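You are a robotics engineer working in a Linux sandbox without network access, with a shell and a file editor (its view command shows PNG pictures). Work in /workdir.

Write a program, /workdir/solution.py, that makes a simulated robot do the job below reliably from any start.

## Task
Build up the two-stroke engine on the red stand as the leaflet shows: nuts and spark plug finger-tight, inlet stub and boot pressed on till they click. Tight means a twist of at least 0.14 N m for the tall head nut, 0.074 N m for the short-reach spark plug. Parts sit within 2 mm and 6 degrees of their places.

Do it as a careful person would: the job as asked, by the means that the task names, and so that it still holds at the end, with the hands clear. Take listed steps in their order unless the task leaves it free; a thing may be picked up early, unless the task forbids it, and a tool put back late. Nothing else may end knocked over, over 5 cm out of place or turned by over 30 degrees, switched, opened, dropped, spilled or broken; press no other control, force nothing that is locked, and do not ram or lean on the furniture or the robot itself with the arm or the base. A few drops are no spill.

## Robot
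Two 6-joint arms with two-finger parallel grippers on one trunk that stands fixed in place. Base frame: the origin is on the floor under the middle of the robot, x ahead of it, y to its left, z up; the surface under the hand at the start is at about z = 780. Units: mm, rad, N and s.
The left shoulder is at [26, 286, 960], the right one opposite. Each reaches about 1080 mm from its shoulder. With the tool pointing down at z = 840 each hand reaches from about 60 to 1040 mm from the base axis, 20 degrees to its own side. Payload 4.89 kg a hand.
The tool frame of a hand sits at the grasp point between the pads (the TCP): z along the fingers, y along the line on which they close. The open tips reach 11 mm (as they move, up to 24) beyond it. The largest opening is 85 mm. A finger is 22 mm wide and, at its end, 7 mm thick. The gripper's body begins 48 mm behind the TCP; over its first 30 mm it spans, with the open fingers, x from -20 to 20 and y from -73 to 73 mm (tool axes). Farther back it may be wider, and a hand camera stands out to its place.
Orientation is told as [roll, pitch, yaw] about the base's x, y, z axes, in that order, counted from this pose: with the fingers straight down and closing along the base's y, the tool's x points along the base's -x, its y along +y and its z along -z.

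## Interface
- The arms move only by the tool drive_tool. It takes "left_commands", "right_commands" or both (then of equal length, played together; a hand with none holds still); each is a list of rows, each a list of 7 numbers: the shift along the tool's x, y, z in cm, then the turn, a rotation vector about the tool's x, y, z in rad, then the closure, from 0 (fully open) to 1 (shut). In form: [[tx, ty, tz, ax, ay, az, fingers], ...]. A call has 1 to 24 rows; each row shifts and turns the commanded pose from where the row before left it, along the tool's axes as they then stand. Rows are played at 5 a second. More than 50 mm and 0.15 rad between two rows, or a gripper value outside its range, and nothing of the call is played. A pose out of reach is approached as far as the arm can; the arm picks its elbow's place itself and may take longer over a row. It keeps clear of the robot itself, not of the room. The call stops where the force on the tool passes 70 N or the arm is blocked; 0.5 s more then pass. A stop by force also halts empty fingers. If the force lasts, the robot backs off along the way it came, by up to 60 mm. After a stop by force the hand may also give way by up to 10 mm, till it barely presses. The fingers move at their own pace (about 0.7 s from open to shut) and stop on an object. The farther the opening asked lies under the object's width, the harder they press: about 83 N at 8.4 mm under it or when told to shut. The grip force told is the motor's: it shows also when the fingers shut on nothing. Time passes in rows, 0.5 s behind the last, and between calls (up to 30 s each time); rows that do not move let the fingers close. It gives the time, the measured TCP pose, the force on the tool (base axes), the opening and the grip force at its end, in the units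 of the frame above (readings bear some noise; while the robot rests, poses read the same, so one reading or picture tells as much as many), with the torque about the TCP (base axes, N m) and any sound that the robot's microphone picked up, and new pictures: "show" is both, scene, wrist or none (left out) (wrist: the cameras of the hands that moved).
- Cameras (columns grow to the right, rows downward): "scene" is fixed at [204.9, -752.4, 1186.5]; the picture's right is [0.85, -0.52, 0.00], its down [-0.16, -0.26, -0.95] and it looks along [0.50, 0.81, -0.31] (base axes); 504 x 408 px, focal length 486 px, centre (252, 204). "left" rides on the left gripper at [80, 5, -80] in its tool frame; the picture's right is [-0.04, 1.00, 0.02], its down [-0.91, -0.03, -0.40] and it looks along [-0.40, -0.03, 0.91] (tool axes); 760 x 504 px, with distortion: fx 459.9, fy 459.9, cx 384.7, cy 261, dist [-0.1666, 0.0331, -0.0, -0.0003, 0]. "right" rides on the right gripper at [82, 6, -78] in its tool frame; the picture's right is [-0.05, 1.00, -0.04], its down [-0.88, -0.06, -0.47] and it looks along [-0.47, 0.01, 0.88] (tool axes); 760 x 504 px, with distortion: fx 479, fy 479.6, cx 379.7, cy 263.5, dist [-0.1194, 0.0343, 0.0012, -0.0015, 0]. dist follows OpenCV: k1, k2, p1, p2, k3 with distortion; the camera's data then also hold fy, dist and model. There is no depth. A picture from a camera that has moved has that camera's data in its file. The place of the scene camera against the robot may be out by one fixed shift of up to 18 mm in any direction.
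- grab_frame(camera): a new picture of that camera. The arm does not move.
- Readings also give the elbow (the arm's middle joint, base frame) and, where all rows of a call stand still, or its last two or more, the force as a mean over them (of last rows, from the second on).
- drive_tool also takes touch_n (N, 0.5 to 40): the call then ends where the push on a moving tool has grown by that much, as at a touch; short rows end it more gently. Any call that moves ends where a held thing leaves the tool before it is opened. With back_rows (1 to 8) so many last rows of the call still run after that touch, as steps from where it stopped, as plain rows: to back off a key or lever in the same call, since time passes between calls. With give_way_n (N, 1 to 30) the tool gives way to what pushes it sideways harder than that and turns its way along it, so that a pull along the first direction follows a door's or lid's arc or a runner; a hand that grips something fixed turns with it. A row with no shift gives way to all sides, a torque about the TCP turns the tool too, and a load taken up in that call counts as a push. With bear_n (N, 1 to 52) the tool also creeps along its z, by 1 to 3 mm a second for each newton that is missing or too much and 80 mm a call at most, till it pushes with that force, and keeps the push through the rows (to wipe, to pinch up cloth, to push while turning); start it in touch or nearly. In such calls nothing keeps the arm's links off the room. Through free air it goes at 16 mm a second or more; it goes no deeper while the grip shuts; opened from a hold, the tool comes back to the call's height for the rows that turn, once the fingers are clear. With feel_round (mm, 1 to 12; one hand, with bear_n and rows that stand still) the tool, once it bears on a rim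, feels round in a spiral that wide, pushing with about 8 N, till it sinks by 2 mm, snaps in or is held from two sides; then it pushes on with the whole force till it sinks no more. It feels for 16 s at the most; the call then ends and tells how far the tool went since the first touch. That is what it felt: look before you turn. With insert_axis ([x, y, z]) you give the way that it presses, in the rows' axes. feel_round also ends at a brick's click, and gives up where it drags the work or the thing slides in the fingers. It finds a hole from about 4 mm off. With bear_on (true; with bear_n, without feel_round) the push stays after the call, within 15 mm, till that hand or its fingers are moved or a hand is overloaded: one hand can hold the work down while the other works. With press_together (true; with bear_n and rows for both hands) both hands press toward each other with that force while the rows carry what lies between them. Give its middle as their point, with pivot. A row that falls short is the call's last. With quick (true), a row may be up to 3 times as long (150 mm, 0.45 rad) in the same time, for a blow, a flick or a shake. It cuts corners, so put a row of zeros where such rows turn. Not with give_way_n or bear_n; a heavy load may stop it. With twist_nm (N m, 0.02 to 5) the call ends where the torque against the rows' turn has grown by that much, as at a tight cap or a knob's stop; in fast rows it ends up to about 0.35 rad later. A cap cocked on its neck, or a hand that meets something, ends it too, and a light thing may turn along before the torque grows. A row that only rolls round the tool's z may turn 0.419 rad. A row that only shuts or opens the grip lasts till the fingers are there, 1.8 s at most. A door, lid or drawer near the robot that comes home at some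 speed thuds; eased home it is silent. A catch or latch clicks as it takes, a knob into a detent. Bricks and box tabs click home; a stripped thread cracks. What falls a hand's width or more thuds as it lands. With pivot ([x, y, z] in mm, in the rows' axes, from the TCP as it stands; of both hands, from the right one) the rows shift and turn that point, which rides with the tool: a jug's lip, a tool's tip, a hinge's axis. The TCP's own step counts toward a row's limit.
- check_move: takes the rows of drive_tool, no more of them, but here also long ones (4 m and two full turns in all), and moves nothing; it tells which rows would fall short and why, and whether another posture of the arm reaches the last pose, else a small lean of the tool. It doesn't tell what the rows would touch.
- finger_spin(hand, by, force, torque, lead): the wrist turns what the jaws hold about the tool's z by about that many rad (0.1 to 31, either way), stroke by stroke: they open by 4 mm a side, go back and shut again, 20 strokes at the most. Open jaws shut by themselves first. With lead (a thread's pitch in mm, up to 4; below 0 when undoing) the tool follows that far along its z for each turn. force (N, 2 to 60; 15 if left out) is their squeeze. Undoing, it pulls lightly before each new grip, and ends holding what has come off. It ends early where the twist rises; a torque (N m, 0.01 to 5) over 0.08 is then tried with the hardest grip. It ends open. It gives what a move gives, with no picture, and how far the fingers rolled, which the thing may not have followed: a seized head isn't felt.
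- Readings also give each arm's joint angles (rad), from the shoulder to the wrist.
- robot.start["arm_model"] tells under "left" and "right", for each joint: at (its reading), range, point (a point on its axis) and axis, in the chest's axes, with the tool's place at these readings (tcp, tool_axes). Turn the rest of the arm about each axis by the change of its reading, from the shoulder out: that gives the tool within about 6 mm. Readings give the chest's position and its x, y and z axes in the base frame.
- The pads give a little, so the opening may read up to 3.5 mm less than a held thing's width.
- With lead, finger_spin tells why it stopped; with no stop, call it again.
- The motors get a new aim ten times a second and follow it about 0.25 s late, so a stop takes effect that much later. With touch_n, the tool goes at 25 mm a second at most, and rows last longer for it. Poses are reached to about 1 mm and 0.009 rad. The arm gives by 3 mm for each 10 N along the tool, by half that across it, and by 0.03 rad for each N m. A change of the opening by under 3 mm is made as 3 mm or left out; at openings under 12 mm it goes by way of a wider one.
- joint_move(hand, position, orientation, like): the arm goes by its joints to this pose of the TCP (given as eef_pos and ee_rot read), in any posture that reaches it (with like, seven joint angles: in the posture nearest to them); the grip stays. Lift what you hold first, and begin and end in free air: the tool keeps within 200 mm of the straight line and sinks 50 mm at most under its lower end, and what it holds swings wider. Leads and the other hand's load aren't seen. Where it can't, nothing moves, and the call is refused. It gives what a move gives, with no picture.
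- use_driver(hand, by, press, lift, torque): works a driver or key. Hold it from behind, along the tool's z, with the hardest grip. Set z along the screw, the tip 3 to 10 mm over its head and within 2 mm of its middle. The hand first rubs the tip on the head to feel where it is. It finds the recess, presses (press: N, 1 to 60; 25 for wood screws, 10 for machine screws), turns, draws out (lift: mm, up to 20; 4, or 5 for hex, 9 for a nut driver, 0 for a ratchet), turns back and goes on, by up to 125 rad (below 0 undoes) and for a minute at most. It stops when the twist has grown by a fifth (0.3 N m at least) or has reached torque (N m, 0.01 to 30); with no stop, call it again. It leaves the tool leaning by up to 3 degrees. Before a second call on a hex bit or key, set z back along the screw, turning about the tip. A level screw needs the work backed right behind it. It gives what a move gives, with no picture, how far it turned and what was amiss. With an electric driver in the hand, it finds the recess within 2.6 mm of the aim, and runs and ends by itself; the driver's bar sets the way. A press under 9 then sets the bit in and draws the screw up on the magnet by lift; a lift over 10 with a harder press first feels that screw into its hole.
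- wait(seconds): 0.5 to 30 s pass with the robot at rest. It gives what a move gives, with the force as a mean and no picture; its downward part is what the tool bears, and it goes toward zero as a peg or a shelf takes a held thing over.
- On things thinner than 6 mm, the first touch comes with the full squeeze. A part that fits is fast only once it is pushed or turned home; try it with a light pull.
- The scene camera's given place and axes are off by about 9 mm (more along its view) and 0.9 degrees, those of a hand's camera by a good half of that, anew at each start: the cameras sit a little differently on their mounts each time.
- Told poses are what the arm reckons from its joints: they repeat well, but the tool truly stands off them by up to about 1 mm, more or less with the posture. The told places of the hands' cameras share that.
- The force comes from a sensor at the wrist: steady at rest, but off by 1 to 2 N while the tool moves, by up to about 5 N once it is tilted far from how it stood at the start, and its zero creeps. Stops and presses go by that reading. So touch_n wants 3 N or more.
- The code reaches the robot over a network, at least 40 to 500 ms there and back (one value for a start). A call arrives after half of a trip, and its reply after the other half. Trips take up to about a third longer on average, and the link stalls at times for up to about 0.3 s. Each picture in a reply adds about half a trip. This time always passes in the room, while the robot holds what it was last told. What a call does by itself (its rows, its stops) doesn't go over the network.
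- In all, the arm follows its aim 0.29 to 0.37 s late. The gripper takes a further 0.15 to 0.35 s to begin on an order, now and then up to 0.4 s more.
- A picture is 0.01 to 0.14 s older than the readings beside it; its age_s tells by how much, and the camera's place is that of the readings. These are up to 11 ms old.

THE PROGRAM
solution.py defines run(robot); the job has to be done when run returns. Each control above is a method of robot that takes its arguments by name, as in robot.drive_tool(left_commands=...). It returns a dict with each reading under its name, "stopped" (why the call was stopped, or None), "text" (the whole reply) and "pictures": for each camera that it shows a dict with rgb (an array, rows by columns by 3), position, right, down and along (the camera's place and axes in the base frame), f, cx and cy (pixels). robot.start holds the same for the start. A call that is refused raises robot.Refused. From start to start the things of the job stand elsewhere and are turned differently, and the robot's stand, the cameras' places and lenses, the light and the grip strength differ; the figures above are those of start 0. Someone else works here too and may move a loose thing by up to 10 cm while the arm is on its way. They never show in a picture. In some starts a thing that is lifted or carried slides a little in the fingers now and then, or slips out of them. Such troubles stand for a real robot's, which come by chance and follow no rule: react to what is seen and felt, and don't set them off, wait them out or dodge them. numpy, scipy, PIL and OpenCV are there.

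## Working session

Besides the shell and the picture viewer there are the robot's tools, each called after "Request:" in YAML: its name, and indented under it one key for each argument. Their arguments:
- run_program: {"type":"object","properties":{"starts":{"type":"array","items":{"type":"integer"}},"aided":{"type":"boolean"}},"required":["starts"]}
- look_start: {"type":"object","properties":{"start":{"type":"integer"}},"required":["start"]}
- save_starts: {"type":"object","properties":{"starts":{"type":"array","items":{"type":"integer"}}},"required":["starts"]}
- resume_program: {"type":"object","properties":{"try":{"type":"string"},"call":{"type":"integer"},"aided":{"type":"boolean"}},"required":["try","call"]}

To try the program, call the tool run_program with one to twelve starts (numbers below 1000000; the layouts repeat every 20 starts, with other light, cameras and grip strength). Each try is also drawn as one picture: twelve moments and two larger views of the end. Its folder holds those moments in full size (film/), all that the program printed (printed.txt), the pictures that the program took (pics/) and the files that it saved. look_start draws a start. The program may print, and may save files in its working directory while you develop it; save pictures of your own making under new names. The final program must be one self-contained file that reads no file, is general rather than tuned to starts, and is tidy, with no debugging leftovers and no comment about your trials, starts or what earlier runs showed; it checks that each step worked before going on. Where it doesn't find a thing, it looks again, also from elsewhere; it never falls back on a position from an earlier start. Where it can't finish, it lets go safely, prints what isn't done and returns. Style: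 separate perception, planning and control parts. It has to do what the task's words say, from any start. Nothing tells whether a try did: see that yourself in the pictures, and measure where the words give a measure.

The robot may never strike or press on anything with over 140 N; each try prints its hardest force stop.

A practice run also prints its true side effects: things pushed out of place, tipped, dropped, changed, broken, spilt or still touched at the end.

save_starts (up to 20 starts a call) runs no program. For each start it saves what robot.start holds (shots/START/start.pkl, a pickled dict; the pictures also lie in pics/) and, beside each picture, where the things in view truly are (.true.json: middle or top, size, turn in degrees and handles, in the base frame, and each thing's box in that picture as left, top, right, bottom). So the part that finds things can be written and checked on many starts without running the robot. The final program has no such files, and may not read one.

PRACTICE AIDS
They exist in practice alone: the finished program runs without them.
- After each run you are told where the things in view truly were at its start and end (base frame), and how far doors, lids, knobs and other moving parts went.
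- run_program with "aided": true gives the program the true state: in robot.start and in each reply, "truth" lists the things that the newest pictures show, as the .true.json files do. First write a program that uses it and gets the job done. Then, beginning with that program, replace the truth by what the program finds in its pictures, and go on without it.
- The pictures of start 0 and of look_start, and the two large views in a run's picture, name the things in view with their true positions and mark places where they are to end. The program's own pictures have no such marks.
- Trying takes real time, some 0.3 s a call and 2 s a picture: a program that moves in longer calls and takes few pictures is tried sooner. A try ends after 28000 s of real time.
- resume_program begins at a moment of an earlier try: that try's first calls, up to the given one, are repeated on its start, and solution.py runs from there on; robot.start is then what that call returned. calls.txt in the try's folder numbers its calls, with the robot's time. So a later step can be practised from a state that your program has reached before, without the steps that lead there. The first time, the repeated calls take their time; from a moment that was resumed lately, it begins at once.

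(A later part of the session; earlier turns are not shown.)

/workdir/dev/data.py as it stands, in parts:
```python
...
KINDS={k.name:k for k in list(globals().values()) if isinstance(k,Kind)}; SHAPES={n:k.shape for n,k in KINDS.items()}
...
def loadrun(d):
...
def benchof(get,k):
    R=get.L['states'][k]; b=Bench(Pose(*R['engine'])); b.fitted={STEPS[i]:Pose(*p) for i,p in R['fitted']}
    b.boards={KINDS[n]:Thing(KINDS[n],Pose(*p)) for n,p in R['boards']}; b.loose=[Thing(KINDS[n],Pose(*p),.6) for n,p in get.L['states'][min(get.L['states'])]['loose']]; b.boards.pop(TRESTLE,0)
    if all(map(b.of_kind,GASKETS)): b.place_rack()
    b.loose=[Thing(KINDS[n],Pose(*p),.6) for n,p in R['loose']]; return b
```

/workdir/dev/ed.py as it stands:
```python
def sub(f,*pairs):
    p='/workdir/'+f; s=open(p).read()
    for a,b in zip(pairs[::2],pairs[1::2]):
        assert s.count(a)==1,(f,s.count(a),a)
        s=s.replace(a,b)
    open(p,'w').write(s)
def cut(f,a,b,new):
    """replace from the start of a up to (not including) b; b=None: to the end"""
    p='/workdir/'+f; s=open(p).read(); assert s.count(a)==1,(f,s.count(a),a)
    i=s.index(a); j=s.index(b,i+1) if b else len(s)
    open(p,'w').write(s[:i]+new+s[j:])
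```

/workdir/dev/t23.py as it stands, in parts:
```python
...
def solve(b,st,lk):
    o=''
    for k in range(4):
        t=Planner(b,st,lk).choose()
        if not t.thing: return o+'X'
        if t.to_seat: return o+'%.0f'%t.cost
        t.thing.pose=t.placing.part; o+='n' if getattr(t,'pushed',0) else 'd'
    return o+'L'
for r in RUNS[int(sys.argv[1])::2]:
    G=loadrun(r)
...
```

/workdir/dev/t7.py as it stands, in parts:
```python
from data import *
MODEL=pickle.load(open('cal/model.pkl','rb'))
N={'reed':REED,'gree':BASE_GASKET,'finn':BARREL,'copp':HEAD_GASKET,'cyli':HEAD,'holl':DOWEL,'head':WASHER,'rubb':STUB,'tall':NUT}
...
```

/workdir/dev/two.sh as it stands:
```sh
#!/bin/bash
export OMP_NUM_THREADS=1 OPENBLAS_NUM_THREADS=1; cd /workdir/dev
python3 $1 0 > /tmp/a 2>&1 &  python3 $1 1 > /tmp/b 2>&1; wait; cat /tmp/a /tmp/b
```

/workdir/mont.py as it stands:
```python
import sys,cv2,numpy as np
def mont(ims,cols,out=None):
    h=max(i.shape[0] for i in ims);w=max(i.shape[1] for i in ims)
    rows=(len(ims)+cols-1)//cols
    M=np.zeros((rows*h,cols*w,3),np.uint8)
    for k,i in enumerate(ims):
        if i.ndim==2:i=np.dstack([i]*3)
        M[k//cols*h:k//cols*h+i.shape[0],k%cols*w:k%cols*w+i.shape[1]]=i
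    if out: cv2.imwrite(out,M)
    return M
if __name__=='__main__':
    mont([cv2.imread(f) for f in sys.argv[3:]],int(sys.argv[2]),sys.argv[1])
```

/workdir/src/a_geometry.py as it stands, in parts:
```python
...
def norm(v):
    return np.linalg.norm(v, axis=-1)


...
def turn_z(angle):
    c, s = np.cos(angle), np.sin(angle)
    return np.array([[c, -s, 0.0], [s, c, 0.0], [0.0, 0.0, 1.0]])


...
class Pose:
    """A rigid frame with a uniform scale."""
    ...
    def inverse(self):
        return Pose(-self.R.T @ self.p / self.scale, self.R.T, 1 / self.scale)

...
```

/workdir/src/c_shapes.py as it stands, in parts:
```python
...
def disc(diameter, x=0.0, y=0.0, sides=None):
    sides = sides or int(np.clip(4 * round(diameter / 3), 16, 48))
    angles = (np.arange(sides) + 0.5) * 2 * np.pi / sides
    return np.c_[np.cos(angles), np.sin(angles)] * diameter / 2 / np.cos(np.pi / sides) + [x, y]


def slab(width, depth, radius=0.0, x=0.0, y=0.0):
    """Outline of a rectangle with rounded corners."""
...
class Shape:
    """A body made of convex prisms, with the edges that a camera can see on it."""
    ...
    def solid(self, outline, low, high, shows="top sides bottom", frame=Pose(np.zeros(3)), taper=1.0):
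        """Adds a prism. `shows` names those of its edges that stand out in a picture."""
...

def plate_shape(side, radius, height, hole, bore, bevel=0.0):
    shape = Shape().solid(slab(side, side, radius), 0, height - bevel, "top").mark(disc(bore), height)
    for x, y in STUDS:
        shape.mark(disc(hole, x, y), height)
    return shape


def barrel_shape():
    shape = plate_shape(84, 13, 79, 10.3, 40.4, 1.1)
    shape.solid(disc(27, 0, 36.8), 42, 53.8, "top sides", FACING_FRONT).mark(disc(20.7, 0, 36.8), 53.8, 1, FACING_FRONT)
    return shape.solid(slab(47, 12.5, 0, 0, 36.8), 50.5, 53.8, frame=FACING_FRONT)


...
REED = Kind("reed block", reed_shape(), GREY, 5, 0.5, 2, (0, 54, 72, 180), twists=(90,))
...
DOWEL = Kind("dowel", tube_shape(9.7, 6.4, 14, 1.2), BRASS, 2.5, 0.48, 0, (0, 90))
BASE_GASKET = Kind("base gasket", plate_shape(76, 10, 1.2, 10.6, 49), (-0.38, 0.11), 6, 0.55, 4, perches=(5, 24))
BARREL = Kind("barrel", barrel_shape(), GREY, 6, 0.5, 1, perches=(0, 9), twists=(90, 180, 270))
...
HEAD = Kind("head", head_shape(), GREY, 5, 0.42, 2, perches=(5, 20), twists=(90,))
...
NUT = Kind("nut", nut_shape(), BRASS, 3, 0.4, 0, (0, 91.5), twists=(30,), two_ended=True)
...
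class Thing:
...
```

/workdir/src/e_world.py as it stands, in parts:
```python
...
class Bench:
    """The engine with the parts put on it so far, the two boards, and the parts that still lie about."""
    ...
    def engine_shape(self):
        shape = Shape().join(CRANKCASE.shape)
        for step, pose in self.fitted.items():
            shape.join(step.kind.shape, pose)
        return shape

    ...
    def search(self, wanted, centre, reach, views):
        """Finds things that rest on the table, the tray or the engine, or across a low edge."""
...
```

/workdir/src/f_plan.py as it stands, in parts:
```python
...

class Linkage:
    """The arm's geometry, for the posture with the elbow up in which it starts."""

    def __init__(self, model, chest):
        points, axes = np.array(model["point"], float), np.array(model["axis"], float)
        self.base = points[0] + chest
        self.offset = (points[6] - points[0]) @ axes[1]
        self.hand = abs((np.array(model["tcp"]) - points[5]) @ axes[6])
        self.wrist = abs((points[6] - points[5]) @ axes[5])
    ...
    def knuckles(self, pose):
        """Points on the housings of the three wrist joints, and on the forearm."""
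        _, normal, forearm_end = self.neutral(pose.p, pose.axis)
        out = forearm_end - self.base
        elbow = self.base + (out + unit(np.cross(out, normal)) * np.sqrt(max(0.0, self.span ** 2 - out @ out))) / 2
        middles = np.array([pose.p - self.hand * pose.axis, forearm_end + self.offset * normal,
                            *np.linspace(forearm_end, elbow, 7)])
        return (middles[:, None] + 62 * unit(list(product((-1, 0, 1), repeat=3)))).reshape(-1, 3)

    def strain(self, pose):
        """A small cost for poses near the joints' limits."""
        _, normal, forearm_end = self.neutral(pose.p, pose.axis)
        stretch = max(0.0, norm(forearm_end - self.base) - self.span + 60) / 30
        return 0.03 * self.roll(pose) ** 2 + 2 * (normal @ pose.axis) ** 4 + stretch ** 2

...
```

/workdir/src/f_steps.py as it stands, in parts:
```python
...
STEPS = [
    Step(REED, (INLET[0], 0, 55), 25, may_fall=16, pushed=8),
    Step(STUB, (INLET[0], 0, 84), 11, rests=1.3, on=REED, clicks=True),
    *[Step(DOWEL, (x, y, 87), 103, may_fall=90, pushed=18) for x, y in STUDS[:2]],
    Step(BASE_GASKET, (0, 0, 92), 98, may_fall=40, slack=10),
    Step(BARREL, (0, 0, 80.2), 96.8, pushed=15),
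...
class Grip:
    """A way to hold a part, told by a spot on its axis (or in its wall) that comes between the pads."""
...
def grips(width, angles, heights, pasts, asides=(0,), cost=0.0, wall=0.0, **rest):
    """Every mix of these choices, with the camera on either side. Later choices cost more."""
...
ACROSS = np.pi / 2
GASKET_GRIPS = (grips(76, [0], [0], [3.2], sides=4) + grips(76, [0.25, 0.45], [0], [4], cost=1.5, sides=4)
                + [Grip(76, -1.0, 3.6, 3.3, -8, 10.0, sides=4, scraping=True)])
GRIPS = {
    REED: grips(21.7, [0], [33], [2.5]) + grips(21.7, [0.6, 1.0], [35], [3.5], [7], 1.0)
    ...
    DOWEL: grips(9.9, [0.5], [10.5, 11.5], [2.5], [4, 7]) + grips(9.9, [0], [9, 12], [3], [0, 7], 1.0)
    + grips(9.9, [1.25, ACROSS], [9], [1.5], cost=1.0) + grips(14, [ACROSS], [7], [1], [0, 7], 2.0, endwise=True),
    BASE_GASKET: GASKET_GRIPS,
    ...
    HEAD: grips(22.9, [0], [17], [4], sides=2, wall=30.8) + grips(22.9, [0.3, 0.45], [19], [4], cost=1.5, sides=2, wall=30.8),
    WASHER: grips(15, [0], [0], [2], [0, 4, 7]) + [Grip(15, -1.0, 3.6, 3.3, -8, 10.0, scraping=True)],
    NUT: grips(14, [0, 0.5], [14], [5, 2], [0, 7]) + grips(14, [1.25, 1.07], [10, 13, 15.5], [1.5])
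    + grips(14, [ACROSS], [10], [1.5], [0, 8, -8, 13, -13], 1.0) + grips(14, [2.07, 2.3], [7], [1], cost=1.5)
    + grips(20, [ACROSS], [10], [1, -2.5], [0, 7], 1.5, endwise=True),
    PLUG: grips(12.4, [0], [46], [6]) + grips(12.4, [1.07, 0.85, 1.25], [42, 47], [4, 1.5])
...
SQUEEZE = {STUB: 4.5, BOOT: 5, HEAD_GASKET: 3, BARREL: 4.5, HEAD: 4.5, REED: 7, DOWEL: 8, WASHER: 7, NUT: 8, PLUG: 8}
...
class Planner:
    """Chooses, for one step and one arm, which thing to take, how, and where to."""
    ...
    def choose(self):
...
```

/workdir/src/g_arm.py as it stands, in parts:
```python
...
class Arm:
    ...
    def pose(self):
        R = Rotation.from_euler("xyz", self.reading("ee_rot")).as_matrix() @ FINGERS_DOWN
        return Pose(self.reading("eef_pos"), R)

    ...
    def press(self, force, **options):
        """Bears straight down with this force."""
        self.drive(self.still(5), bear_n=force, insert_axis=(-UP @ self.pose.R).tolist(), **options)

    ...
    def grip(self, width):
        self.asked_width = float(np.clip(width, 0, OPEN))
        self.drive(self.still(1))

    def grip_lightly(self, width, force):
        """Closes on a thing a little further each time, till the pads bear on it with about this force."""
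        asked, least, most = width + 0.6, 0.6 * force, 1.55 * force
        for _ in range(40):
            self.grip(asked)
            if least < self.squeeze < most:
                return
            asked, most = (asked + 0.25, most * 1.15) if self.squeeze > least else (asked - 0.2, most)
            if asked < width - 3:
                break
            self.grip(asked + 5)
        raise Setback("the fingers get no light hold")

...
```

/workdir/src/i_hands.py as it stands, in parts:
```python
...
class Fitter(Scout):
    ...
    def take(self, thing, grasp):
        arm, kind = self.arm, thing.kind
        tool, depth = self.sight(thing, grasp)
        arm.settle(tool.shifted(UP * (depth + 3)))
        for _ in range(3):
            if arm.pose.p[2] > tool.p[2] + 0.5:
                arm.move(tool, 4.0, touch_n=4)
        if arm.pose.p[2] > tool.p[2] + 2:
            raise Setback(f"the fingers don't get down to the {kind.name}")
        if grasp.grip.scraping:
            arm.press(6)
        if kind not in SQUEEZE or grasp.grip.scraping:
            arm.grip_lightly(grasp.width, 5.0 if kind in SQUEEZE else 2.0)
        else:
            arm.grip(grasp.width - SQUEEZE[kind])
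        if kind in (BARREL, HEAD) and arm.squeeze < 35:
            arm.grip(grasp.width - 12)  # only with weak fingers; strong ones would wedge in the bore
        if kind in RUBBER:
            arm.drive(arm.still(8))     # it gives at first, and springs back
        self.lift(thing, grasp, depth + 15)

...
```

```bash
cd /workdir; for d in runs/034*; do grep '^  X' $d/printed.txt | grep -v 'drag nut\|drag dowel\|drag boot' | sed "s/^  X/${d##*start}/" | cut -c1-110; done
```

```text
0 no spot
0 base (-1.0, 25, -0.8) OK z-1.1 dw-0.3 sq7.5 Fz26 -> 4.0 #32
0 base (-1.2, 25, -0.8) OK z-0.5 dw-1.1 sq2.7 Fz21 -> 2.4 #35
0 base (-1.0, 6, -0.8) OK z-0.9 dw-0.3 sq3.4 Fz10 -> 2.4 #38
0 base (-1.2, 6, -0.8) fail z2.2 dw-0.6 sq0.0 Fz4 -> 0.1 #41
0 base (-1.0, 12, -2) OK z-1.0 dw-2.1 sq8.0 Fz15 -> 4.0 #44
0 drag base gasket 8 tilt 0 along-axis 0.0 went 30 aside 1
0 dowel (np.int64(3),) the dowel is gone from its place
0 boot (np.int64(3),) the boot is gone from its place
12 head (-1.0, 25, 5) fail z-0.5 dw0.1 sq5.8 Fz26 -> 0.0 #31
12 head (-0.8, 25, -1.5) fail z-0.8 dw-0.8 sq9.9 Fz29 -> 0.0 #34
12 head gasket (-1.2, 6, 5) stopped in row 15 (left hand): the arm was blocked; the commanded pose is now the 
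12 head gasket (-1.2, 25, 5) stopped in row 15 (left hand): the arm was blocked; the commanded pose is now the
12 head gasket (-1.2, 6, -1.5) stopped in row 15 (left hand): the arm was blocked (forearm on something outsid
12 head (-1.0, 25, -1.5) fail z-0.6 dw-2.3 sq6.4 Fz29 -> 0.0 #40
12 head gasket (-1.2, 25, -1.5) stopped in row 14 (left hand): the arm was blocked (forearm on something outsi
12 drag head gasket 4 tilt 0 along-axis 0.0 went 24 aside 1
12 no spot
15 no spot
15 base (-1.0, 6, -0.8) fail z-1.2 dw-2.0 sq5.4 Fz12 -> 0.1 #34
15 base (-1.0, 25, -0.8) OK z-1.6 dw-1.6 sq7.6 Fz31 -> 1.6 #37
15 base (-1.2, 6, -0.8) fail z2.3 dw-0.7 sq0.0 Fz4 -> 0.1 #40
15 base (-1.2, 25, -0.8) OK z-1.1 dw-1.3 sq2.0 Fz32 -> 1.6 #43
15 base (-1.0, 12, -2) OK z-1.1 dw-3.3 sq5.7 Fz14 -> 2.3 #46
15 drag base gasket 8 tilt 0 along-axis 0.0 went 27 aside 1
19 head (-1.0, 25, -1.5) fail z-0.5 dw-2.5 sq0.4 Fz-1 -> 0.0 #32
19 head (-0.8, 25, -1.5) fail z-0.8 dw-0.6 sq10.3 Fz28 -> 0.0 #35
19 head gasket (-1.2, 25, 5) stopped in row 15 (left hand): the force on the tool passed its limit at 70 N (th
19 head gasket (-1.0, 25, 5) the fingers get no light hold
19 head gasket (-1.2, 25, -1.5) stopped in row 13 (left hand): the force on the tool passed its limit at 70 N 
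19 head gasket (-1.2, 6, -1.5) stopped in row 15 (left hand): the arm was blocked (forearm on something outsid
19 head gasket (-1.2, 6, 5) stopped in row 15 (left hand): the arm was blocked; the commanded pose is now the 
19 drag head gasket 8 tilt 0 along-axis 0.0 went 31 aside -0
19 base (-1.0, 25, -0.8) fail z-0.6 dw-0.2 sq6.4 Fz28 -> 0.5 #55
19 base (-1.0, 6, -0.8) OK z-0.2 dw-0.6 sq8.0 Fz14 -> 7.6 #58
19 base (-1.2, 6, -0.8) fail z2.3 dw-0.8 sq0.0 Fz5 -> 0.1 #61
19 base (-1.2, 25, -0.8) OK z0.1 dw-1.2 sq1.9 Fz30 -> 1.4 #64
19 base (-1.0, 12, -2) OK z-0.4 dw-2.1 sq8.3 Fz16 -> 1.8 #67
19 drag base gasket 4 tilt 0 along-axis 0.0 went 29 aside -1
2 no spot
2 base (-1.2, 25, -0.8) OK z-1.4 dw-1.8 sq2.2 Fz-1 -> 1.8 #31
2 base (-1.2, 6, -0.8) fail z2.1 dw-1.0 sq0.1 Fz4 -> 0.1 #34
2 base (-1.0, 6, -0.8) fail z-1.6 dw-0.4 sq5.4 Fz6 -> 0.6 #37
2 base (-1.0, 25, -0.8) fail z-1.8 dw-6.2 sq14.0 Fz31 -> 0.0 #40
2 base (-1.0, 12, -2) OK z-1.2 dw-2.1 sq4.7 Fz13 -> 1.9 #43
2 drag base gasket 8 tilt 0 along-axis 0.0 went 30 aside -0
6 no spot
6 the base gasket slipped out
8 head gasket (-1.2, 6, 5) the fingers get no light hold
8 head (-1.0, 25, -1.5) OK z-0.6 dw-0.2 sq22.4 Fz25 -> 1.4 #34
8 head (-1.2, 25, -1.5) OK z-0.5 dw-0.2 sq4.1 Fz24 -> 3.9 #37
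8 head (-1.0, 25, 5) fail z-0.6 dw-0.6 sq3.5 Fz2 -> 0.1 #40
8 head (-0.8, 25, -1.5) fail z-0.8 dw-1.0 sq1.8 Fz8 -> 0.1 #43
8 head gasket -1.2 no room
8 head gasket -1.2 no room
8 drag head gasket 8 tilt 0 along-axis 0.0 went 57 aside 15
8 no spot
```

```bash
cd /workdir && grep -B8 -m1 'slipped out' runs/034_start6/printed.txt | cut -c1-130; echo; grep -n -B3 -A3 'limit' runs/034_start2/printed.txt | cut -c1-200 | head -20; grep -n 'limit\|blocked' runs/034_start19/printed.txt runs/034_start12/printed.txt | grep -v '  X' | cut -c1-190; grep -m2 'limit' runs/034_start19/printed.txt | tail -1; grep -n 'forearm\|blocked\|limit' runs/0{26,27,33}*/printed.txt | grep -v 'stopped in' | cut -c1-190
```

```text
  exhaust 2 -168 lead 0 [-168.0]
  exhaust 3 -168 lead 37 [-168.0]
  exhaust 4 -168 lead 109 [-168.0]
  X no spot
    again #24 0.88 [ 0.23 -0.42  0.  ] 0 deg
      172 to4 d[ 0.8  0.2 -6.5] F[ 1.  -0.4  0.2] Tz0.02 w80.3/0  
    light w 71.5 asked 71.5 reads 71.5 f 1.3
    levels 71.5:1.3
  X the base gasket slipped out

24-    again #30 0.76 [ 0.98 -1.78  0.  ] 0 deg
25-      243 to4 d[ 0.3 -0.2 -0.4] F[-0.2  4.  -3.1] Tz-0.05 w85.3/0 STOP 
26-      245 be25 d[ 2.5 -1.4 -4.4] F[0.9 3.5 6.7] Tz0.03 w85.3/0  
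27:      246  d[0.8 0.4 1.1] F[ 1.4  4.6 -1.4] Tz0.02 w79.5/2 the force on the tool passed its limit at 103 N (the readings are from 
28-  X base (-1.2, 25, -0.8) OK z-1.4 dw-1.8 sq2.2 Fz-1 -> 1.8 #31
29-      254 to4 d[  0.5   0.9 -15.9] F[ 0.4  3.1 -3.2] Tz0.02 w79.5/2  
30-    again #32 0.88 [2.75 0.93 0.  ] 0 deg
runs/034_start19/printed.txt:24:      238 to4 d[-4.5  1.9  7.2] F[ 2.5 -0.9 -2. ] Tz0.40 w82.3/0 the arm was blocked (forearm on something outside); the commanded pose 
runs/034_start19/printed.txt:26:      242  d[ 0.8 -3.   3.1] F[ 1.6 -0.7 -0.6] Tz0.28 w71.6/0 the arm was blocked (forearm on something outside); the commanded pose 
runs/034_start19/printed.txt:35:      288  d[-31.7  36.5 -73.9] F[ 2.3 -0.6 -2.4] Tz0.40 w82.3/0 the force on the tool passed its limit at 70 N (the readings are from  
runs/034_start19/printed.txt:40:      306 be25 d[-4.4  2.4  6. ] F[ 1.9 -0.7 -1.8] Tz0.32 w82.3/0 the arm was blocked (forearm on something outside); the commanded pose 
runs/034_start19/printed.txt:43:      374  d[-32.1  36.3 -72.1] F[ 2.3 -0.9 -1.6] Tz0.43 w82.3/0 the force on the tool passed its limit at 70 N (the readings are from  
runs/034_start19/printed.txt:46:      386  d[-28.3  32.6 -75.6] F[ 2.5 -1.  -2. ] Tz0.44 w82.3/0 the arm was blocked (forearm on something outside); the commanded pose 
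runs/034_start19/printed.txt:49:      398  d[-29.9  34.  -76.3] F[ 2.6 -0.8 -2.2] Tz0.43 w82.3/0 the arm was blocked; the commanded pose is now the measured one 
runs/034_start12/printed.txt:36:      260  d[-65.6  24.3 -87.2] F[ 0.6 -1.4  1.5] Tz-0.02 w80.4/0 the arm was blocked; the commanded pose is now the measured one 
runs/034_start12/printed.txt:39:      272  d[-65.2  25.3 -88.4] F[ 0.6 -1.4  2.1] Tz-0.03 w80.4/0 the arm was blocked; the commanded pose is now the measured one 
runs/034_start12/printed.txt:42:      283  d[-57.8  23.7 -92.8] F[ 0.8 -2.4  3. ] Tz-0.02 w80.4/0 the arm was blocked (forearm on something outside); the commanded pose 
runs/034_start12/printed.txt:51:      325  d[-63.8  28.  -89.9] F[ 0.6 -1.7  1.5] Tz-0.05 w80.1/0 the arm was blocked (forearm on something outside); the commanded pose 
  X head gasket (-1.2, 25, 5) stopped in row 15 (left hand): the force on the tool passed its limit at 70 N (the readings are from after the stop); the commanded pose is now the measured one
runs/026_start107/printed.txt:282:      1365  d[-40.8 -59.  122. ] F[-4.5 -2.  -7.1] Tz0.45 w19.5/60 the arm was blocked (forearm on something outside); the commanded pose 
runs/027_start122/printed.txt:71:      582  d[ 0.6  0.  -0.9] F[-3.3 -2.2  5.4] Tz0.18 w40.9/0 the force on the tool passed its limit at 89 N (the readings are from  
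runs/027_start122/printed.txt:72:      585  d[ 0.5  0.2 -0.8] F[-2.7  0.1  4.8] Tz0.15 w40.9/1 the force on the tool passed its limit at 87 N (the readings are from  
runs/027_start122/printed.txt:78:      606  d[ 1.2 -0.2 -2.1] F[-1.4 -2.1 -0.2] Tz0.09 w40.9/0 the force on the tool passed its limit at 75 N (the readings are from  
runs/027_start122/printed.txt:84:      638  d[ 0.8  0.3 -0.9] F[-1.7 -2.   2.1] Tz0.15 w41.2/0 the force on the tool passed its limit at 74 N (the readings are from  
runs/027_start122/printed.txt:90:      662  d[ 1.8  0.1 -1.7] F[-4.4 -2.7  7.1] Tz0.24 w41.2/0 the force on the tool passed its limit at 72 N (the readings are from  
runs/027_start122/printed.txt:91:      665  d[ 0.5  0.3 -1.1] F[-3.8 -1.   6.1] Tz0.22 w41.2/0 the force on the tool passed its limit at 89 N (the readings are from  
runs/027_start122/printed.txt:97:      686  d[ 0.4 -1.3 -3.9] F[-0.5 -2.2 -0.8] Tz0.04 w41.2/0 the force on the tool passed its limit at 73 N (the readings are from  
runs/027_start126/printed.txt:57:      346  d[ 1.  -0.5 -1. ] F[ 0.5 -0.7  0.1] Tz0.01 w19.2/1 the force on the tool passed its limit at 73 N (the readings are from  heard: snap
runs/033_start140/printed.txt:119:      631 be8 d[ 0.3  0.2 -0.4] F[-2.  -6.1 -1.9] Tz0.80 w9.2/66 the arm was blocked (forearm on something outside); the commanded pose 
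runs/033_start140/printed.txt:120:      632 be8,fe3.5 d[ 0.2 -0.2  2.6] F[-4.2 -6.1 -1.8] Tz0.89 w9.2/66 the arm was blocked (forearm on something outside); the commanded pose 
runs/033_start140/printed.txt:121:      633 be25 d[-0.1  0.1  1.8] F[-0.7 -6.4 -3.2] Tz0.92 w9.2/65 the arm was blocked (forearm on something outside); the commanded pose 
runs/033_start140/printed.txt:127:      645 be8 d[0.7 0.  1.7] F[-4.2 -6.6 -2. ] Tz1.00 w9.2/66 the arm was blocked (forearm on something outside); the commanded pose 
runs/033_start140/printed.txt:128:      646 be8,fe3.5 d[0.  0.  1.4] F[-0.9 -6.3 -2. ] Tz0.88 w9.2/65 the arm was blocked (forearm on something outside); the commanded pose 
runs/033_start140/printed.txt:129:      648 be25 d[0.  0.  1.8] F[-4.3 -6.9 -2.2] Tz1.00 w9.2/65 the arm was blocked (forearm on something outside); the commanded pose 
runs/033_start140/printed.txt:135:      657 be8 d[ 0.3 -0.1  0.3] F[-6.9 -6.5 -3.1] Tz0.98 w9.2/65 the arm was blocked (forearm on something outside); the commanded pose 
runs/033_start140/printed.txt:136:      658 be8,fe3.5 d[0.1 0.  2.2] F[-0.4 -5.6 -2.5] Tz0.89 w9.2/65 the arm was blocked (forearm on something outside); the commanded pose 
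runs/033_start140/printed.txt:137:      659 be25 d[-0.2  0.1  1.6] F[-3.1 -6.6 -1.6] Tz0.94 w9.2/66 the arm was blocked; the commanded pose is now the measured one 
runs/033_start145/printed.txt:71:      374  d[0.8 0.  0.1] F[-0.5 -2.3  2. ] Tz0.01 w18.8/0 the force on the tool passed its limit at 74 N (the readings are from  
```

View /workdir/runs/034_start19/film.png

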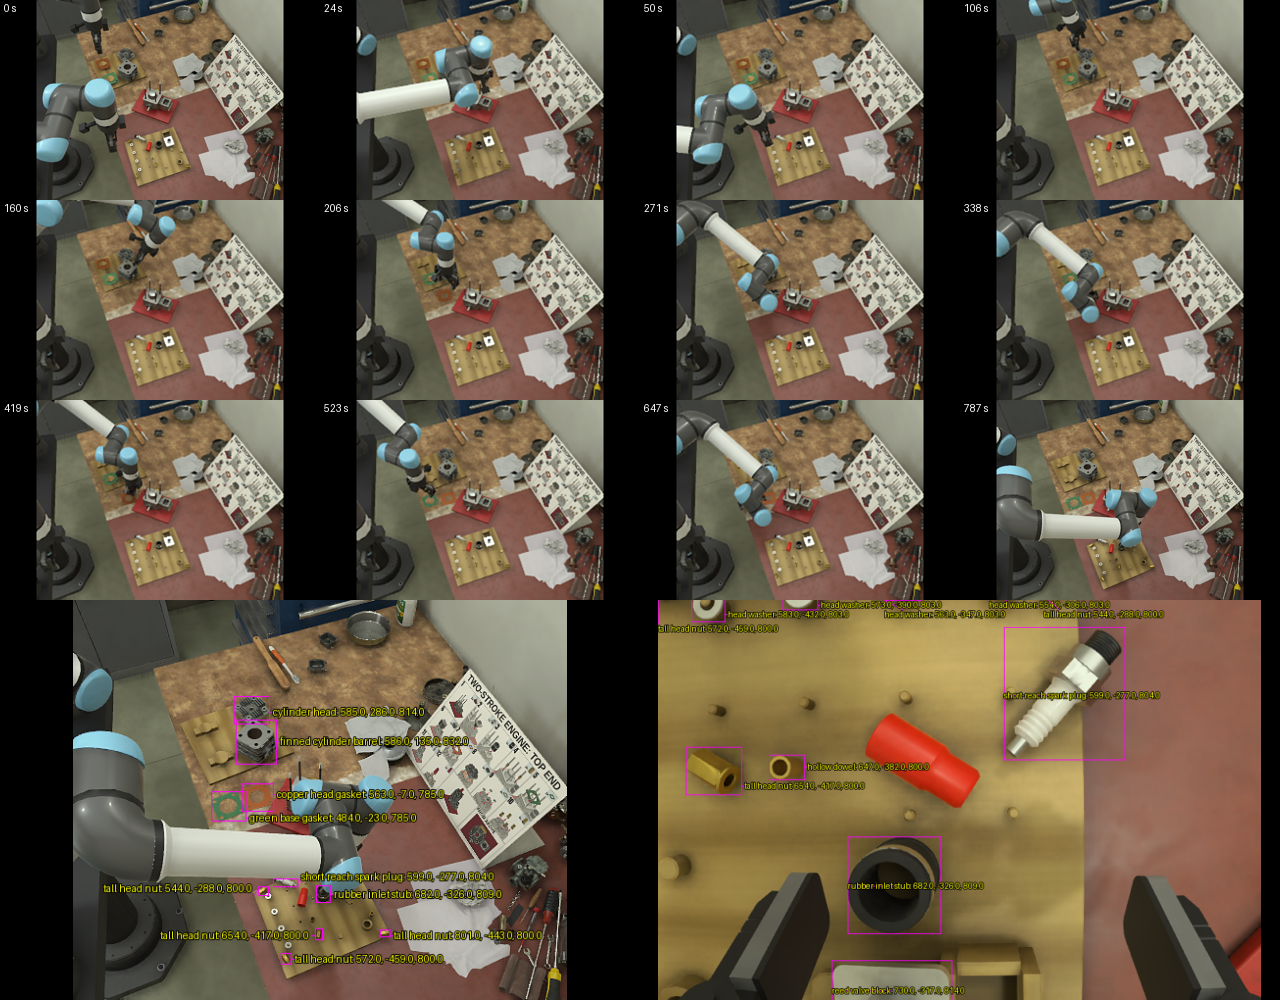

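```bash
cd /workdir/dev && grep -n -B6 -m1 'forearm' ../runs/034_start19/printed.txt ../runs/034_start12/printed.txt ../runs/033_start140/printed.txt ../runs/026_start107/printed.txt | grep '#' | cut -c1-120; cat > t39.py <<'EOF'
from data import *
for r,k,i,side in [('034_start19',None,31,'left'),('034_start12',None,None,'left'),('033_start140',3,None,'right'),('026_start107',15,None,'right')]:
    G=loadrun(r); txt=open(G.dir+'/printed.txt').read(); txt=txt[:txt.index('forearm')]; i=int(re.findall(r'(?:again|hand) #(\d+)',txt)[-1])
    if k is None:
        fits=[(kk,Pose(*p)) for e in G.L['log'][:i] for t,kk,p,s in e['fits'] if t=='search']
        m=re.findall(r'engine \S+ \[(.*?)\] y(\S+) t\S+ s (\S+)',txt)[-1]; E=Pose(np.array(m[0].split(),float),turn_z(np.radians(float(m[1]))),float(m[2]))
        b=Bench(E); b.loose=[Thing(KINDS[n],p) for n,p in dict(fits).items()]; model=pickle.load(open('cal/model.pkl','rb'))
    else: b=benchof(G,k); model=G.L['states'][k]['model']
    lk=Linkage(model[side],np.array([0,0,960.])); pose=Pose(*G.L['log'][i]['tool'])
    K=lk.knuckles(pose).reshape(-1,27,3)[:,13]
    print(r,i,pose.p,pose.axis,'table %.0f'%b.engine.p[2]); print(K[:4].round())
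    line=np.vstack([np.linspace(a,c,12) for a,c in zip(K,K[1:])])
    for n,sh,p in [('engine',b.engine_shape(),b.engine)]+[(t.kind.name,t.kind.shape,t.pose) for t in b.loose]:
        pts=p(np.vstack(sh.corners)); d=norm(line[:,None]-pts[None]); j=np.unravel_index(d.argmin(),d.shape)
        if d.min()<110: print('   ',n,'%.0f'%d.min(),'seg %.1f'%(j[0]/12),pts[j[1]].round())
EOF
python3 t39.py
```

```text
../runs/034_start19/printed.txt-19-    hand #25 0.79 [ 0.29  0.2  -0.  ] [-0.   0.  -0.1] w73.9/18
../runs/034_start19/printed.txt-22-    again #30 0.90 [-0.07  0.02  0.  ] 0 deg
../runs/034_start19/printed.txt-23-    again #31 0.80 [0.22 0.02 0.  ] 0 deg
../runs/034_start12/printed.txt-38-    again #36 0.92 [0.19 0.09 0.  ] 0 deg
../runs/034_start12/printed.txt-41-    again #37 0.92 [ 0.01 -0.24  0.  ] 0 deg
../runs/033_start140/printed.txt-114-    hand #89 0.49 [-0.17 -0.03 -0.01] [ 0.  0. -0.] w9.2/65
../runs/033_start140/printed.txt-115-    hand #90 0.15 [12.15  0.06  0.07] [-0.  -0.2  1.2] w9.2/66
../runs/026_start107/printed.txt-279-    again #109 0.68 [-3.54  1.28 -0.02] 30 deg
../runs/026_start107/printed.txt-281-    hand #110 0.69 [-0.48  0.27 -0.01] [ 0.1 58.1 -0. ] w19.5/61
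034_start19 31 [545.5   8.6 819.3] [-0.11  0.83 -0.54] table 784
[[ 571. -193.  950.]
 [ 521. -151. 1026.]
 [ 608.  -49. 1026.]
 [ 561.   -8. 1051.]]
    engine 74 seg 1.9 [644. -82. 969.]
034_start12 37 [664.2  47.1 922.3] [-0.37  0.23 -0.9 ] table 782
[[ 753.   -8. 1140.]
 [ 670.   26. 1183.]
 [ 720.  150. 1183.]
 [ 658.  176. 1191.]]
033_start140 90 [643.2  10.  981.6] [ 0.99  0.14 -0.01] table 779
[[ 404.  -24.  983.]
 [ 403.  -25.  883.]
 [ 478. -135.  883.]
 [ 450. -155.  942.]]
    washer 102 seg 1.9 [ 534. -137.  798.]
026_start107 110 [ 734.1 -267.5  845.9] [-0.   -0.04 -1.  ] table 784
[[ 734. -258. 1088.]
 [ 634. -262. 1088.]
 [ 640. -396. 1088.]
 [ 582. -399. 1123.]]
```

```bash
cd /workdir && for d in runs/02[0-7]* runs/03[34]*; do awk -v d=${d##*/0} '/light w (6|7|8)/&&!n++{printf "%s w%s a%s r%s f%s ", d,$3,$5,$7,$9; on=1; next} on&&/levels/{printf "n%d ",NF-1} on&&/hand #/{printf "%s ",$NF} on&&/slipped|seat #|^  X/{print $1,$2,$3,$4,$5,$6,$7; on=0}' $d/printed.txt; done | sed 's/_start/:/' | cut -c1-110
```

```text
20:2 w81.4 a80.4 r81.2 f2.8 w81.2/3 w81.2/3 seat #57 0.73 [-0.43 -0.55 0.93] y0.8
21:0 w71.9 a71.5 r71.5 f2.5 w71.5/3 w71.5/3 seat #68 0.43 [-0.6 0.27 3.71] y1.6
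21:3 w71.6 a70.6 r71.6 f3.3 w71.6/3 w71.6/3 seat #43 0.65 [-0.64 -0.49 0.46] y0.1
21:6 w71.5 a71.5 r71.5 f1.5 w71.5/1 w71.5/1 seat #44 0.52 [-0.53 0.22 6.01] y1.0
21:7 w74.3 a73.5 r73.9 f3.4 w73.9/4 w73.9/4 seat #44 0.18 [0.11 0.33 0.11] y0.2
21:8 w81.1 a80.5 r80.8 f3.0 w80.8/2 w80.8/2 seat #42 0.69 [-0.49 -0.32 0.38] y-0.1
23:12 w71.9 a71.3 r71.7 f2.9 w71.7/2 w71.7/3 seat #47 0.81 [-0.24 -0.17 0.81] y-0.5
24:17 w77.3 a76.6 r77.6 f4.0 n4 w77.6/4 26_start101 w71.6 a70.8 r71.7 f4.5 n5 w71.7/5 w71.7/5 seat #47 0.77 [-
26:107 w74.4 a73.6 r74.4 f1.7 n2 w74.4/2 w74.4/2 seat #47 0.83 [ 0.05 -0.12 -0.39]
26:113 w70.2 a69.4 r70.6 f4.7 n8 w70.6/4 w70.6/5 seat #48 0.84 [-0.54 -0.22 -0.26] y-0.2
26:114 w72.7 a72.5 r72.8 f2.1 n1 w72.8/2 w72.8/3 seat #47 0.74 [ 0.37 -0.33 -0.02]
26:116 w77.5 a76.8 r77.3 f2.4 n3 w77.3/3 w77.3/3 seat #101 0.72 [0.14 0.01 0.78] y-0.2
26:117 w77.3 a76.5 r77.5 f3.5 n3 w77.5/3 w77.5/4 seat #47 0.50 [-0.66 0.87 4.05] y1.3
26:119 w74.1 a73.4 r74.1 f1.9 n4 w74.1/2 w74.1/2 seat #73 0.76 [ 0.03 -0.04 1.15]
33:140 w71.7 a71.5 r71.6 f2.1 n1 w71.6/2 w71.6/2 seat #104 0.74 [ 0.08 -0.35 0.91]
33:141 w71.6 a70.7 r71.4 f4.0 n4 w71.4/4 w71.4/4 seat #47 0.83 [-0.46 -0.28 0.02] y0.4
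33:142 w81.2 a80.3 r80.8 f3.3 n2 w80.8/3 seat #46 0.24 [-0.24 -0.08 8.76] y0.0
33:143 w71.6 a71.4 r71.7 f1.5 n1 w71.7/1 seat #87 0.24 [-1.04 0.45 5.42] y0.1
33:144 w79.3 a78.1 r78.8 f3.4 n2 w78.8/4 w78.8/4 seat #107 0.36 [ 0.38 -0.09 11.85]
33:145 w71.1 a70.8 r71.3 f2.8 n3 w71.3/2 w71.3/3 seat #66 0.73 [-0.32 0.18 3.87] y-0.3
33:146 w71.7 a71.0 r71.6 f2.0 n4 w71.6/1 seat #66 0.83 [-0.3 -0.01 -0.27] y-0.8
33:148 w81.1 a80.4 r80.8 f3.9 n3 w80.8/5 w80.8/4 seat #85 0.74 [-1.11 0.72 -0.04] y1.7
33:150 w80.1 a79.4 r80.0 f1.6 n3 w80.0/1 w80.0/1 seat #88 0.57 [ 1.12 1.2 11.28]
33:151 w72.8 a72.1 r72.8 f6.8 n11 the base gasket slipped out  
33:155 w74.9 a74.0 r74.8 f3.1 n4 w74.8/4 seat #73 0.23 [0.08 0.37 0.65] y0.2
33:158 w76.5 a76.0 r76.4 f2.1 n4 w76.4/1 w76.4/2 seat #88 0.58 [0.22 0.86 6.62] y-0.1
34:0 w71.8 a71.4 r71.5 f2.5 n1 w71.5/3 X base (-1.0, 25, -0.8) OK z-1.1
34:12 w71.9 a72.5 r72.0 f5.8 n2 X head (-1.0, 25, 5) fail z-0.5
34:15 w74.9 a74.5 r74.9 f1.6 n1 w74.9/2 X base (-1.0, 6, -0.8) fail z-1.2
34:19 w74.1 a73.4 r73.9 f2.3 n5 w73.9/2 X base (-1.0, 25, -0.8) fail z-0.6
34:2 w81.3 a80.3 r81.2 f3.1 n2 w81.2/3 X base (-1.2, 25, -0.8) OK z-1.4
34:6 w71.5 a71.5 r71.5 f1.3 n1 X the base gasket slipped out 
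34:8 w81.0 a79.5 r80.4 f3.5 n8 X head (-1.0, 25, 5) fail z-0.6
```

```bash
cd /workdir && cat > /tmp/e3.py <<'EOF'
import sys; sys.path.insert(0,'/workdir/dev')
from ed import *
cut('src/f_plan.py','        middles = np.array([pose.p - self.hand','    def strain','''        joints = np.array([pose.p - self.hand * pose.axis, forearm_end + self.offset * normal, forearm_end])
        links = np.vstack([(joints[1:] + joints[:-1]) / 2, np.linspace(forearm_end, elbow, 8)[1:]])
        return np.vstack([joints[:, None] + 65 * BOWL, links[:, None] + 56 * BOWL]).reshape(-1, 3)

''')
sub('src/f_plan.py','class Linkage:','''BOWL = np.array([(x, y, -np.sqrt(50 - x * x - y * y)) for x, y in product(range(-7, 8), repeat=2)
                 if x * x + y * y <= 50]) / np.sqrt(50)      # points on the lower half of the unit sphere


class Linkage:''')
sub('src/c_shapes.py','''def plate_shape(side, radius, height, hole, bore, bevel=0.0):
    shape = Shape().solid(slab(side, side, radius), 0, height - bevel, "top")''','''def plate_shape(side, radius, height, hole, bore, bevel=0.0, bottom=0.0):
    shape = Shape().solid(slab(side, side, radius), bottom, height - bevel, "top")''',
'plate_shape(84, 13, 79, 10.3, 40.4, 1.1)','plate_shape(84, 13, 79, 10.3, 40.4, 1.1, 12).solid(disc(46), 0, 12, "")')
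sub('src/f_steps.py','''GASKET_GRIPS = (grips(76, [0], [0], [3.2], sides=4) + grips(76, [0.25, 0.45], [0], [4], cost=1.5, sides=4)
                + [Grip(76, -1.0, 3.6, 3.3, -8, 10.0, sides=4, scraping=True)])
''','''SCRAPES = [Grip(15, angle, 3.7, 3.3, -8, cost, scraping=True) for angle, cost in ((-1.2, 10.0), (-1.0, 14.0))]
GASKET_GRIPS = (grips(76, [0], [0], [3.2], sides=4) + grips(76, [0.25, 0.45], [0], [4], cost=1.5, sides=4)
                + grips(76, [0], [0], [3.2, 2], [0, 10, 20], 4.0, sides=4) + [replace(grip, width=76, sides=4) for grip in SCRAPES])
''',' + [Grip(15, -1.0, 3.6, 3.3, -8, 10.0, scraping=True)],',' + SCRAPES,')
sub('src/g_arm.py','''    def grip_lightly(self, width, force):
        """Closes on a thing a little further each time, till the pads bear on it with about this force."""
        asked, least, most = width + 0.6, 0.6 * force, 1.55 * force
''','''    def grip_lightly(self, width):
        """Closes on a thing a little further each time, till the pads bear on it with a few newtons."""
        asked, least, most = width + 0.6, 1.8, 3.4
''')
sub('src/i_hands.py','0.9, 3)','0.5, 3)','''            arm.press(6)
        if kind not in SQUEEZE or grasp.grip.scraping:
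            arm.grip_lightly(grasp.width, 5.0 if kind in SQUEEZE else 2.0)
        else:
            arm.grip(grasp.width - SQUEEZE[kind])
''','''            arm.press(18)
            arm.grip(grasp.width - 1.3)
        elif kind in SQUEEZE:
            arm.grip(grasp.width - SQUEEZE[kind])
        else:
            arm.grip_lightly(grasp.width)
''')
sub('dev/t23.py',"        if not t.thing: return o+'X'\n","""        if not t.thing:
            lk2=[l for l in LKS if norm(l.base-lk.base)>1][0]; t=Planner(b,st,lk2).choose(); o+='o'
        if not t.thing: return o+'X'
        if t.grasp.grip.scraping: o+='s%.1f'%-t.grasp.grip.angle
""","    G=loadrun(r)\n","    G=loadrun(r); LKS=[Linkage(G.L['states'][0]['model'][s],np.array([0,0,960.])) for s in ('left','right')]\n")
EOF
python3 /tmp/e3.py && ./mk.sh; time dev/all.sh t31.py
```

```text
0 033_start140 dowel[4.5/1.9 f19 a0.00] t 13
1 033_start141 head g[2.4/1.7 f5 a0.25] (nu 4.5/2.0 a2.1) boot[4.4/3.1 f0 a-1.25] t 13
2 033_start142 nut[3.5/3.5 f0 a1.07] (nu 4.9/2.2 a1.6E) (nu 4.3/1.7 a2.1) t 16
3 033_start143  t 8
4 033_start144 (nu 4.8/2.1 a1.6E) (bo 4.1/2.0 a1.6) t 16
5 033_start145 (nu 5.2/2.5 a-1.6E) t 12
6 033_start146 (nu 4.5/1.8 a1.6E) (nu 4.5/1.9 a1.6E) (bo 3.7/1.6 a1.6) t 18
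7 026_start107 (sp 3.9/0.2 a1.1) (nu 4.7/2.1 a1.6E) (nu 5.0/2.3 a1.6E) boot[3.8/3.8 f0 a1.07] t 18
8 033_start148  t 8
9 no run
10 033_start150 (re 6.7/3.2 a1.2) (nu 4.3/1.6 a2.1) (nu 4.8/2.1 a-1.6E) t 17
11 033_start151 (re 12.1/3.2 a1.2) reed b[5.3/4.5 f0 a1.00] (nu 5.0/2.3 a2.1) (nu 6.7/4.0 a1.6) t 18
12 023_start12 dowel[4.4/0.5 f29 a0.50] (nu 3.7/1.0 a1.6) (nu 5.0/2.3 a1.6) (bo 3.9/1.6 a1.6) t 20
13 026_start113 head g[2.4/1.7 f5 a0.25] (nu 5.3/2.7 a1.6E) (nu 5.5/2.7 a1.6E) t 16
14 no run
15 033_start155 (nu 5.4/2.7 a1.6E) t 12
16 no run
17 026_start117 base g[4.4/0.0 f9 a0.00] barrel[1.6/1.5 f0 a0.30] head g[2.2/1.5 f5 a0.25] head[1.9/1.6 f0 a0.30] nut[3.3/3.3 f0 a1.07] t 10
18 033_start158 (nu 4.8/2.0 a1.6E) (sp 5.1/3.0 a1.6E) t 13
19 026_start119 dowel[3.2/0.0 f17 a0.50] nut[4.5/4.5 f0 a1.07] t 9
real	2m2.848s
user	3m52.750s
sys	0m4.096s
```

```bash
cd /workdir && time M=r timeout 570 dev/two.sh t23.py
```

```text
Traceback (most recent call last):
  File "/workdir/dev/t23.py", line 18, in <module>
    G=loadrun(r); LKS=[Linkage(G.L['states'][0]['model'][s],np.array([0,0,960.])) for s in ('left','right')]
                               ~~~~~~~~~~~~~^^^
KeyError: 0
3 reed b 72:oX 72:7 72:7 t3 | 3 inlet  90:5 90:2 90:2 t1 | 3 dowel 90:d6 90:6 90:6 t5 | 3 washer 0:oX 0:s1.2d1 0:s1.0d1 t8 | 3 nut 91:1 91:1 91:1 t1 | 3 spark  90:4 90:d0 90:0 t3 | 3 boot 90:0 90:5 90:0 t1 | 3 base g 0:os1.0d1 0:s1.0d1 0:s1.0d1 t4 | 3 head g 0:s1.0d0 0:s1.2d0 0:s1.0d0 t4 | 
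6 reed b 72:oX 72:5 72:5 t3 | 6 inlet  90:d2 90:d2 90:6 t6 | 6 dowel 90:4 90:oX 90:d4 t4 | 6 washer 0:s1.0d1 0:s1.0d1 0:s1.0d1 t10 | 6 nut 91:1 91:d1 91:1 t3 | 6 spark  90:8 90:1 90:d0 t10 | 6 boot 90:0 90:1 90:3 t2 | 6 base g 0:s1.0d1 0:s1.0d1 0:s1.0d1 t4 | 6 head g 0:s1.0d0 0:s1.0d0 0:s1.0d0 t4 | 
10 reed b 72:oX 72:7 72:5 t3 | 10 inlet  90:d2 90:2 90:2 t2 | 10 dowel 90:6 90:oX 90:6 t4 | 10 washer 0:s1.0d1 0:s1.0d1 0:oX t8 | 10 nut 91:d1 91:2 91:d1 t5 | 10 spark  90:d0 90:0 90:0 t3 | 10 boot 90:d0 90:1 90:4 t4 | 10 base g 0:s1.2d2 0:s1.0d2 0:s1.0d2 t3 | 10 head g 0:s1.0d0 0:s1.0d0 0:s1.0d0 t4 | 
117 reed b 72:5 72:5 72:6 t1 | 117 inlet  90:d2 90:2 90:2 t2 | 117 dowel 90:d10 90:10 90:d10 t6 | 117 washer 0:s1.0d1 0:s1.0d1 0:s1.0d1 t9 | 117 nut 91:1 91:2 91:d1 t3 | 117 spark  90:2 90:d0 90:0 t4 | 117 boot 90:1 90:0 90:oX t3 | 117 base g 0:oX 0:s1.0d4 0:s1.0d4 t3 | 117 head g 0:s1.0d2 0:oX 0:s1.0d2 t4 | 
real	2m28.156s
user	2m26.770s
sys	0m1.876s
```

```bash
cd /workdir && python3 - <<'EOF'
import sys; sys.path.insert(0,'/workdir/dev')
from ed import *
sub('src/f_steps.py','''grips(9.9, [1.25, ACROSS], [9], [1.5], cost=1.0) + grips(14,''','''grips(9.9, [1.25, ACROSS, 1.0, 0.7], [9], [1.5], cost=1.0) + grips(14,''',
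'''grips(14, [2.07, 2.3], [7], [1], cost=1.5)
    + grips(20,''','''grips(14, [2.07, 2.3], [7], [1], cost=1.5)
    + grips(14, [0.7, 2.45], [10], [1], cost=3.5) + grips(20,''')
EOF
cd dev && cat > t40.py <<'EOF'
from data import *
for r,st,kind,c,g in [('143',3,DOWEL,(723,-69,788),[42,43,44,45]),('141',15,NUT,(459,77,801),[190,191,192,193]),('143',4,BASE_GASKET,(648,111,782),[88,89,90,91]),('151',0,REED,(673,-569,804),[27,28,29,30]),('158',5,BARREL,(737,251,816),[93,94,95,96]),('146',7,HEAD,(554,390,798),[108,109,110,111])][int(sys.argv[1])::2]:
    G=loadrun('033_start'+r); b=benchof(G,st); b.loose=[t for t in b.loose if t.kind is not kind]; V=[G(i) for i in g]
    f=b.search({kind:1},np.array(c,float)+(20,-30,0),120,V); b.loose+=f
    for side in ('left','right'):
        lk=Linkage(G.L['states'][0]['model'][side],np.array([0,0,960.])); t=Planner(b,STEPS[st],lk).choose()
        print(r,kind.name,'%.2f'%f[0].score,b.engine.inverse()(f[0].middle),side,'%.1f'%t.cost,t.to_seat,t.grasp and (t.grasp.grip.angle,t.grasp.grip.aside,t.grasp.grip.endwise))
EOF
./two.sh t40.py
```

```text
143 dowel 0.56 [87.72 44.64 16.85] left inf True None
143 dowel 0.56 [87.72 44.64 16.85] right inf True None
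143 base gasket 0.95 [-100.13  -40.73   10.49] left 7.0 True (0, 0, False)
143 base gasket 0.95 [-100.13  -40.73   10.49] right 7.1 True (0, 0, False)
158 barrel 0.68 [-147.61   99.49   43.84] left 2.3 True (0, 0, False)
158 barrel 0.68 [-147.61   99.49   43.84] right inf True None
141 nut 0.59 [ 54.24 -30.21  18.63] left inf True None
141 nut 0.59 [ 54.24 -30.21  18.63] right inf True None
151 reed block 0.54 [ 522.48 -157.97   20.01] left inf True None
151 reed block 0.54 [ 522.48 -157.97   20.01] right inf True None
146 head 0.58 [-409.24    0.77   22.49] left 2.6 True (0, 0, False)
146 head 0.58 [-409.24    0.77   22.49] right inf True None
```

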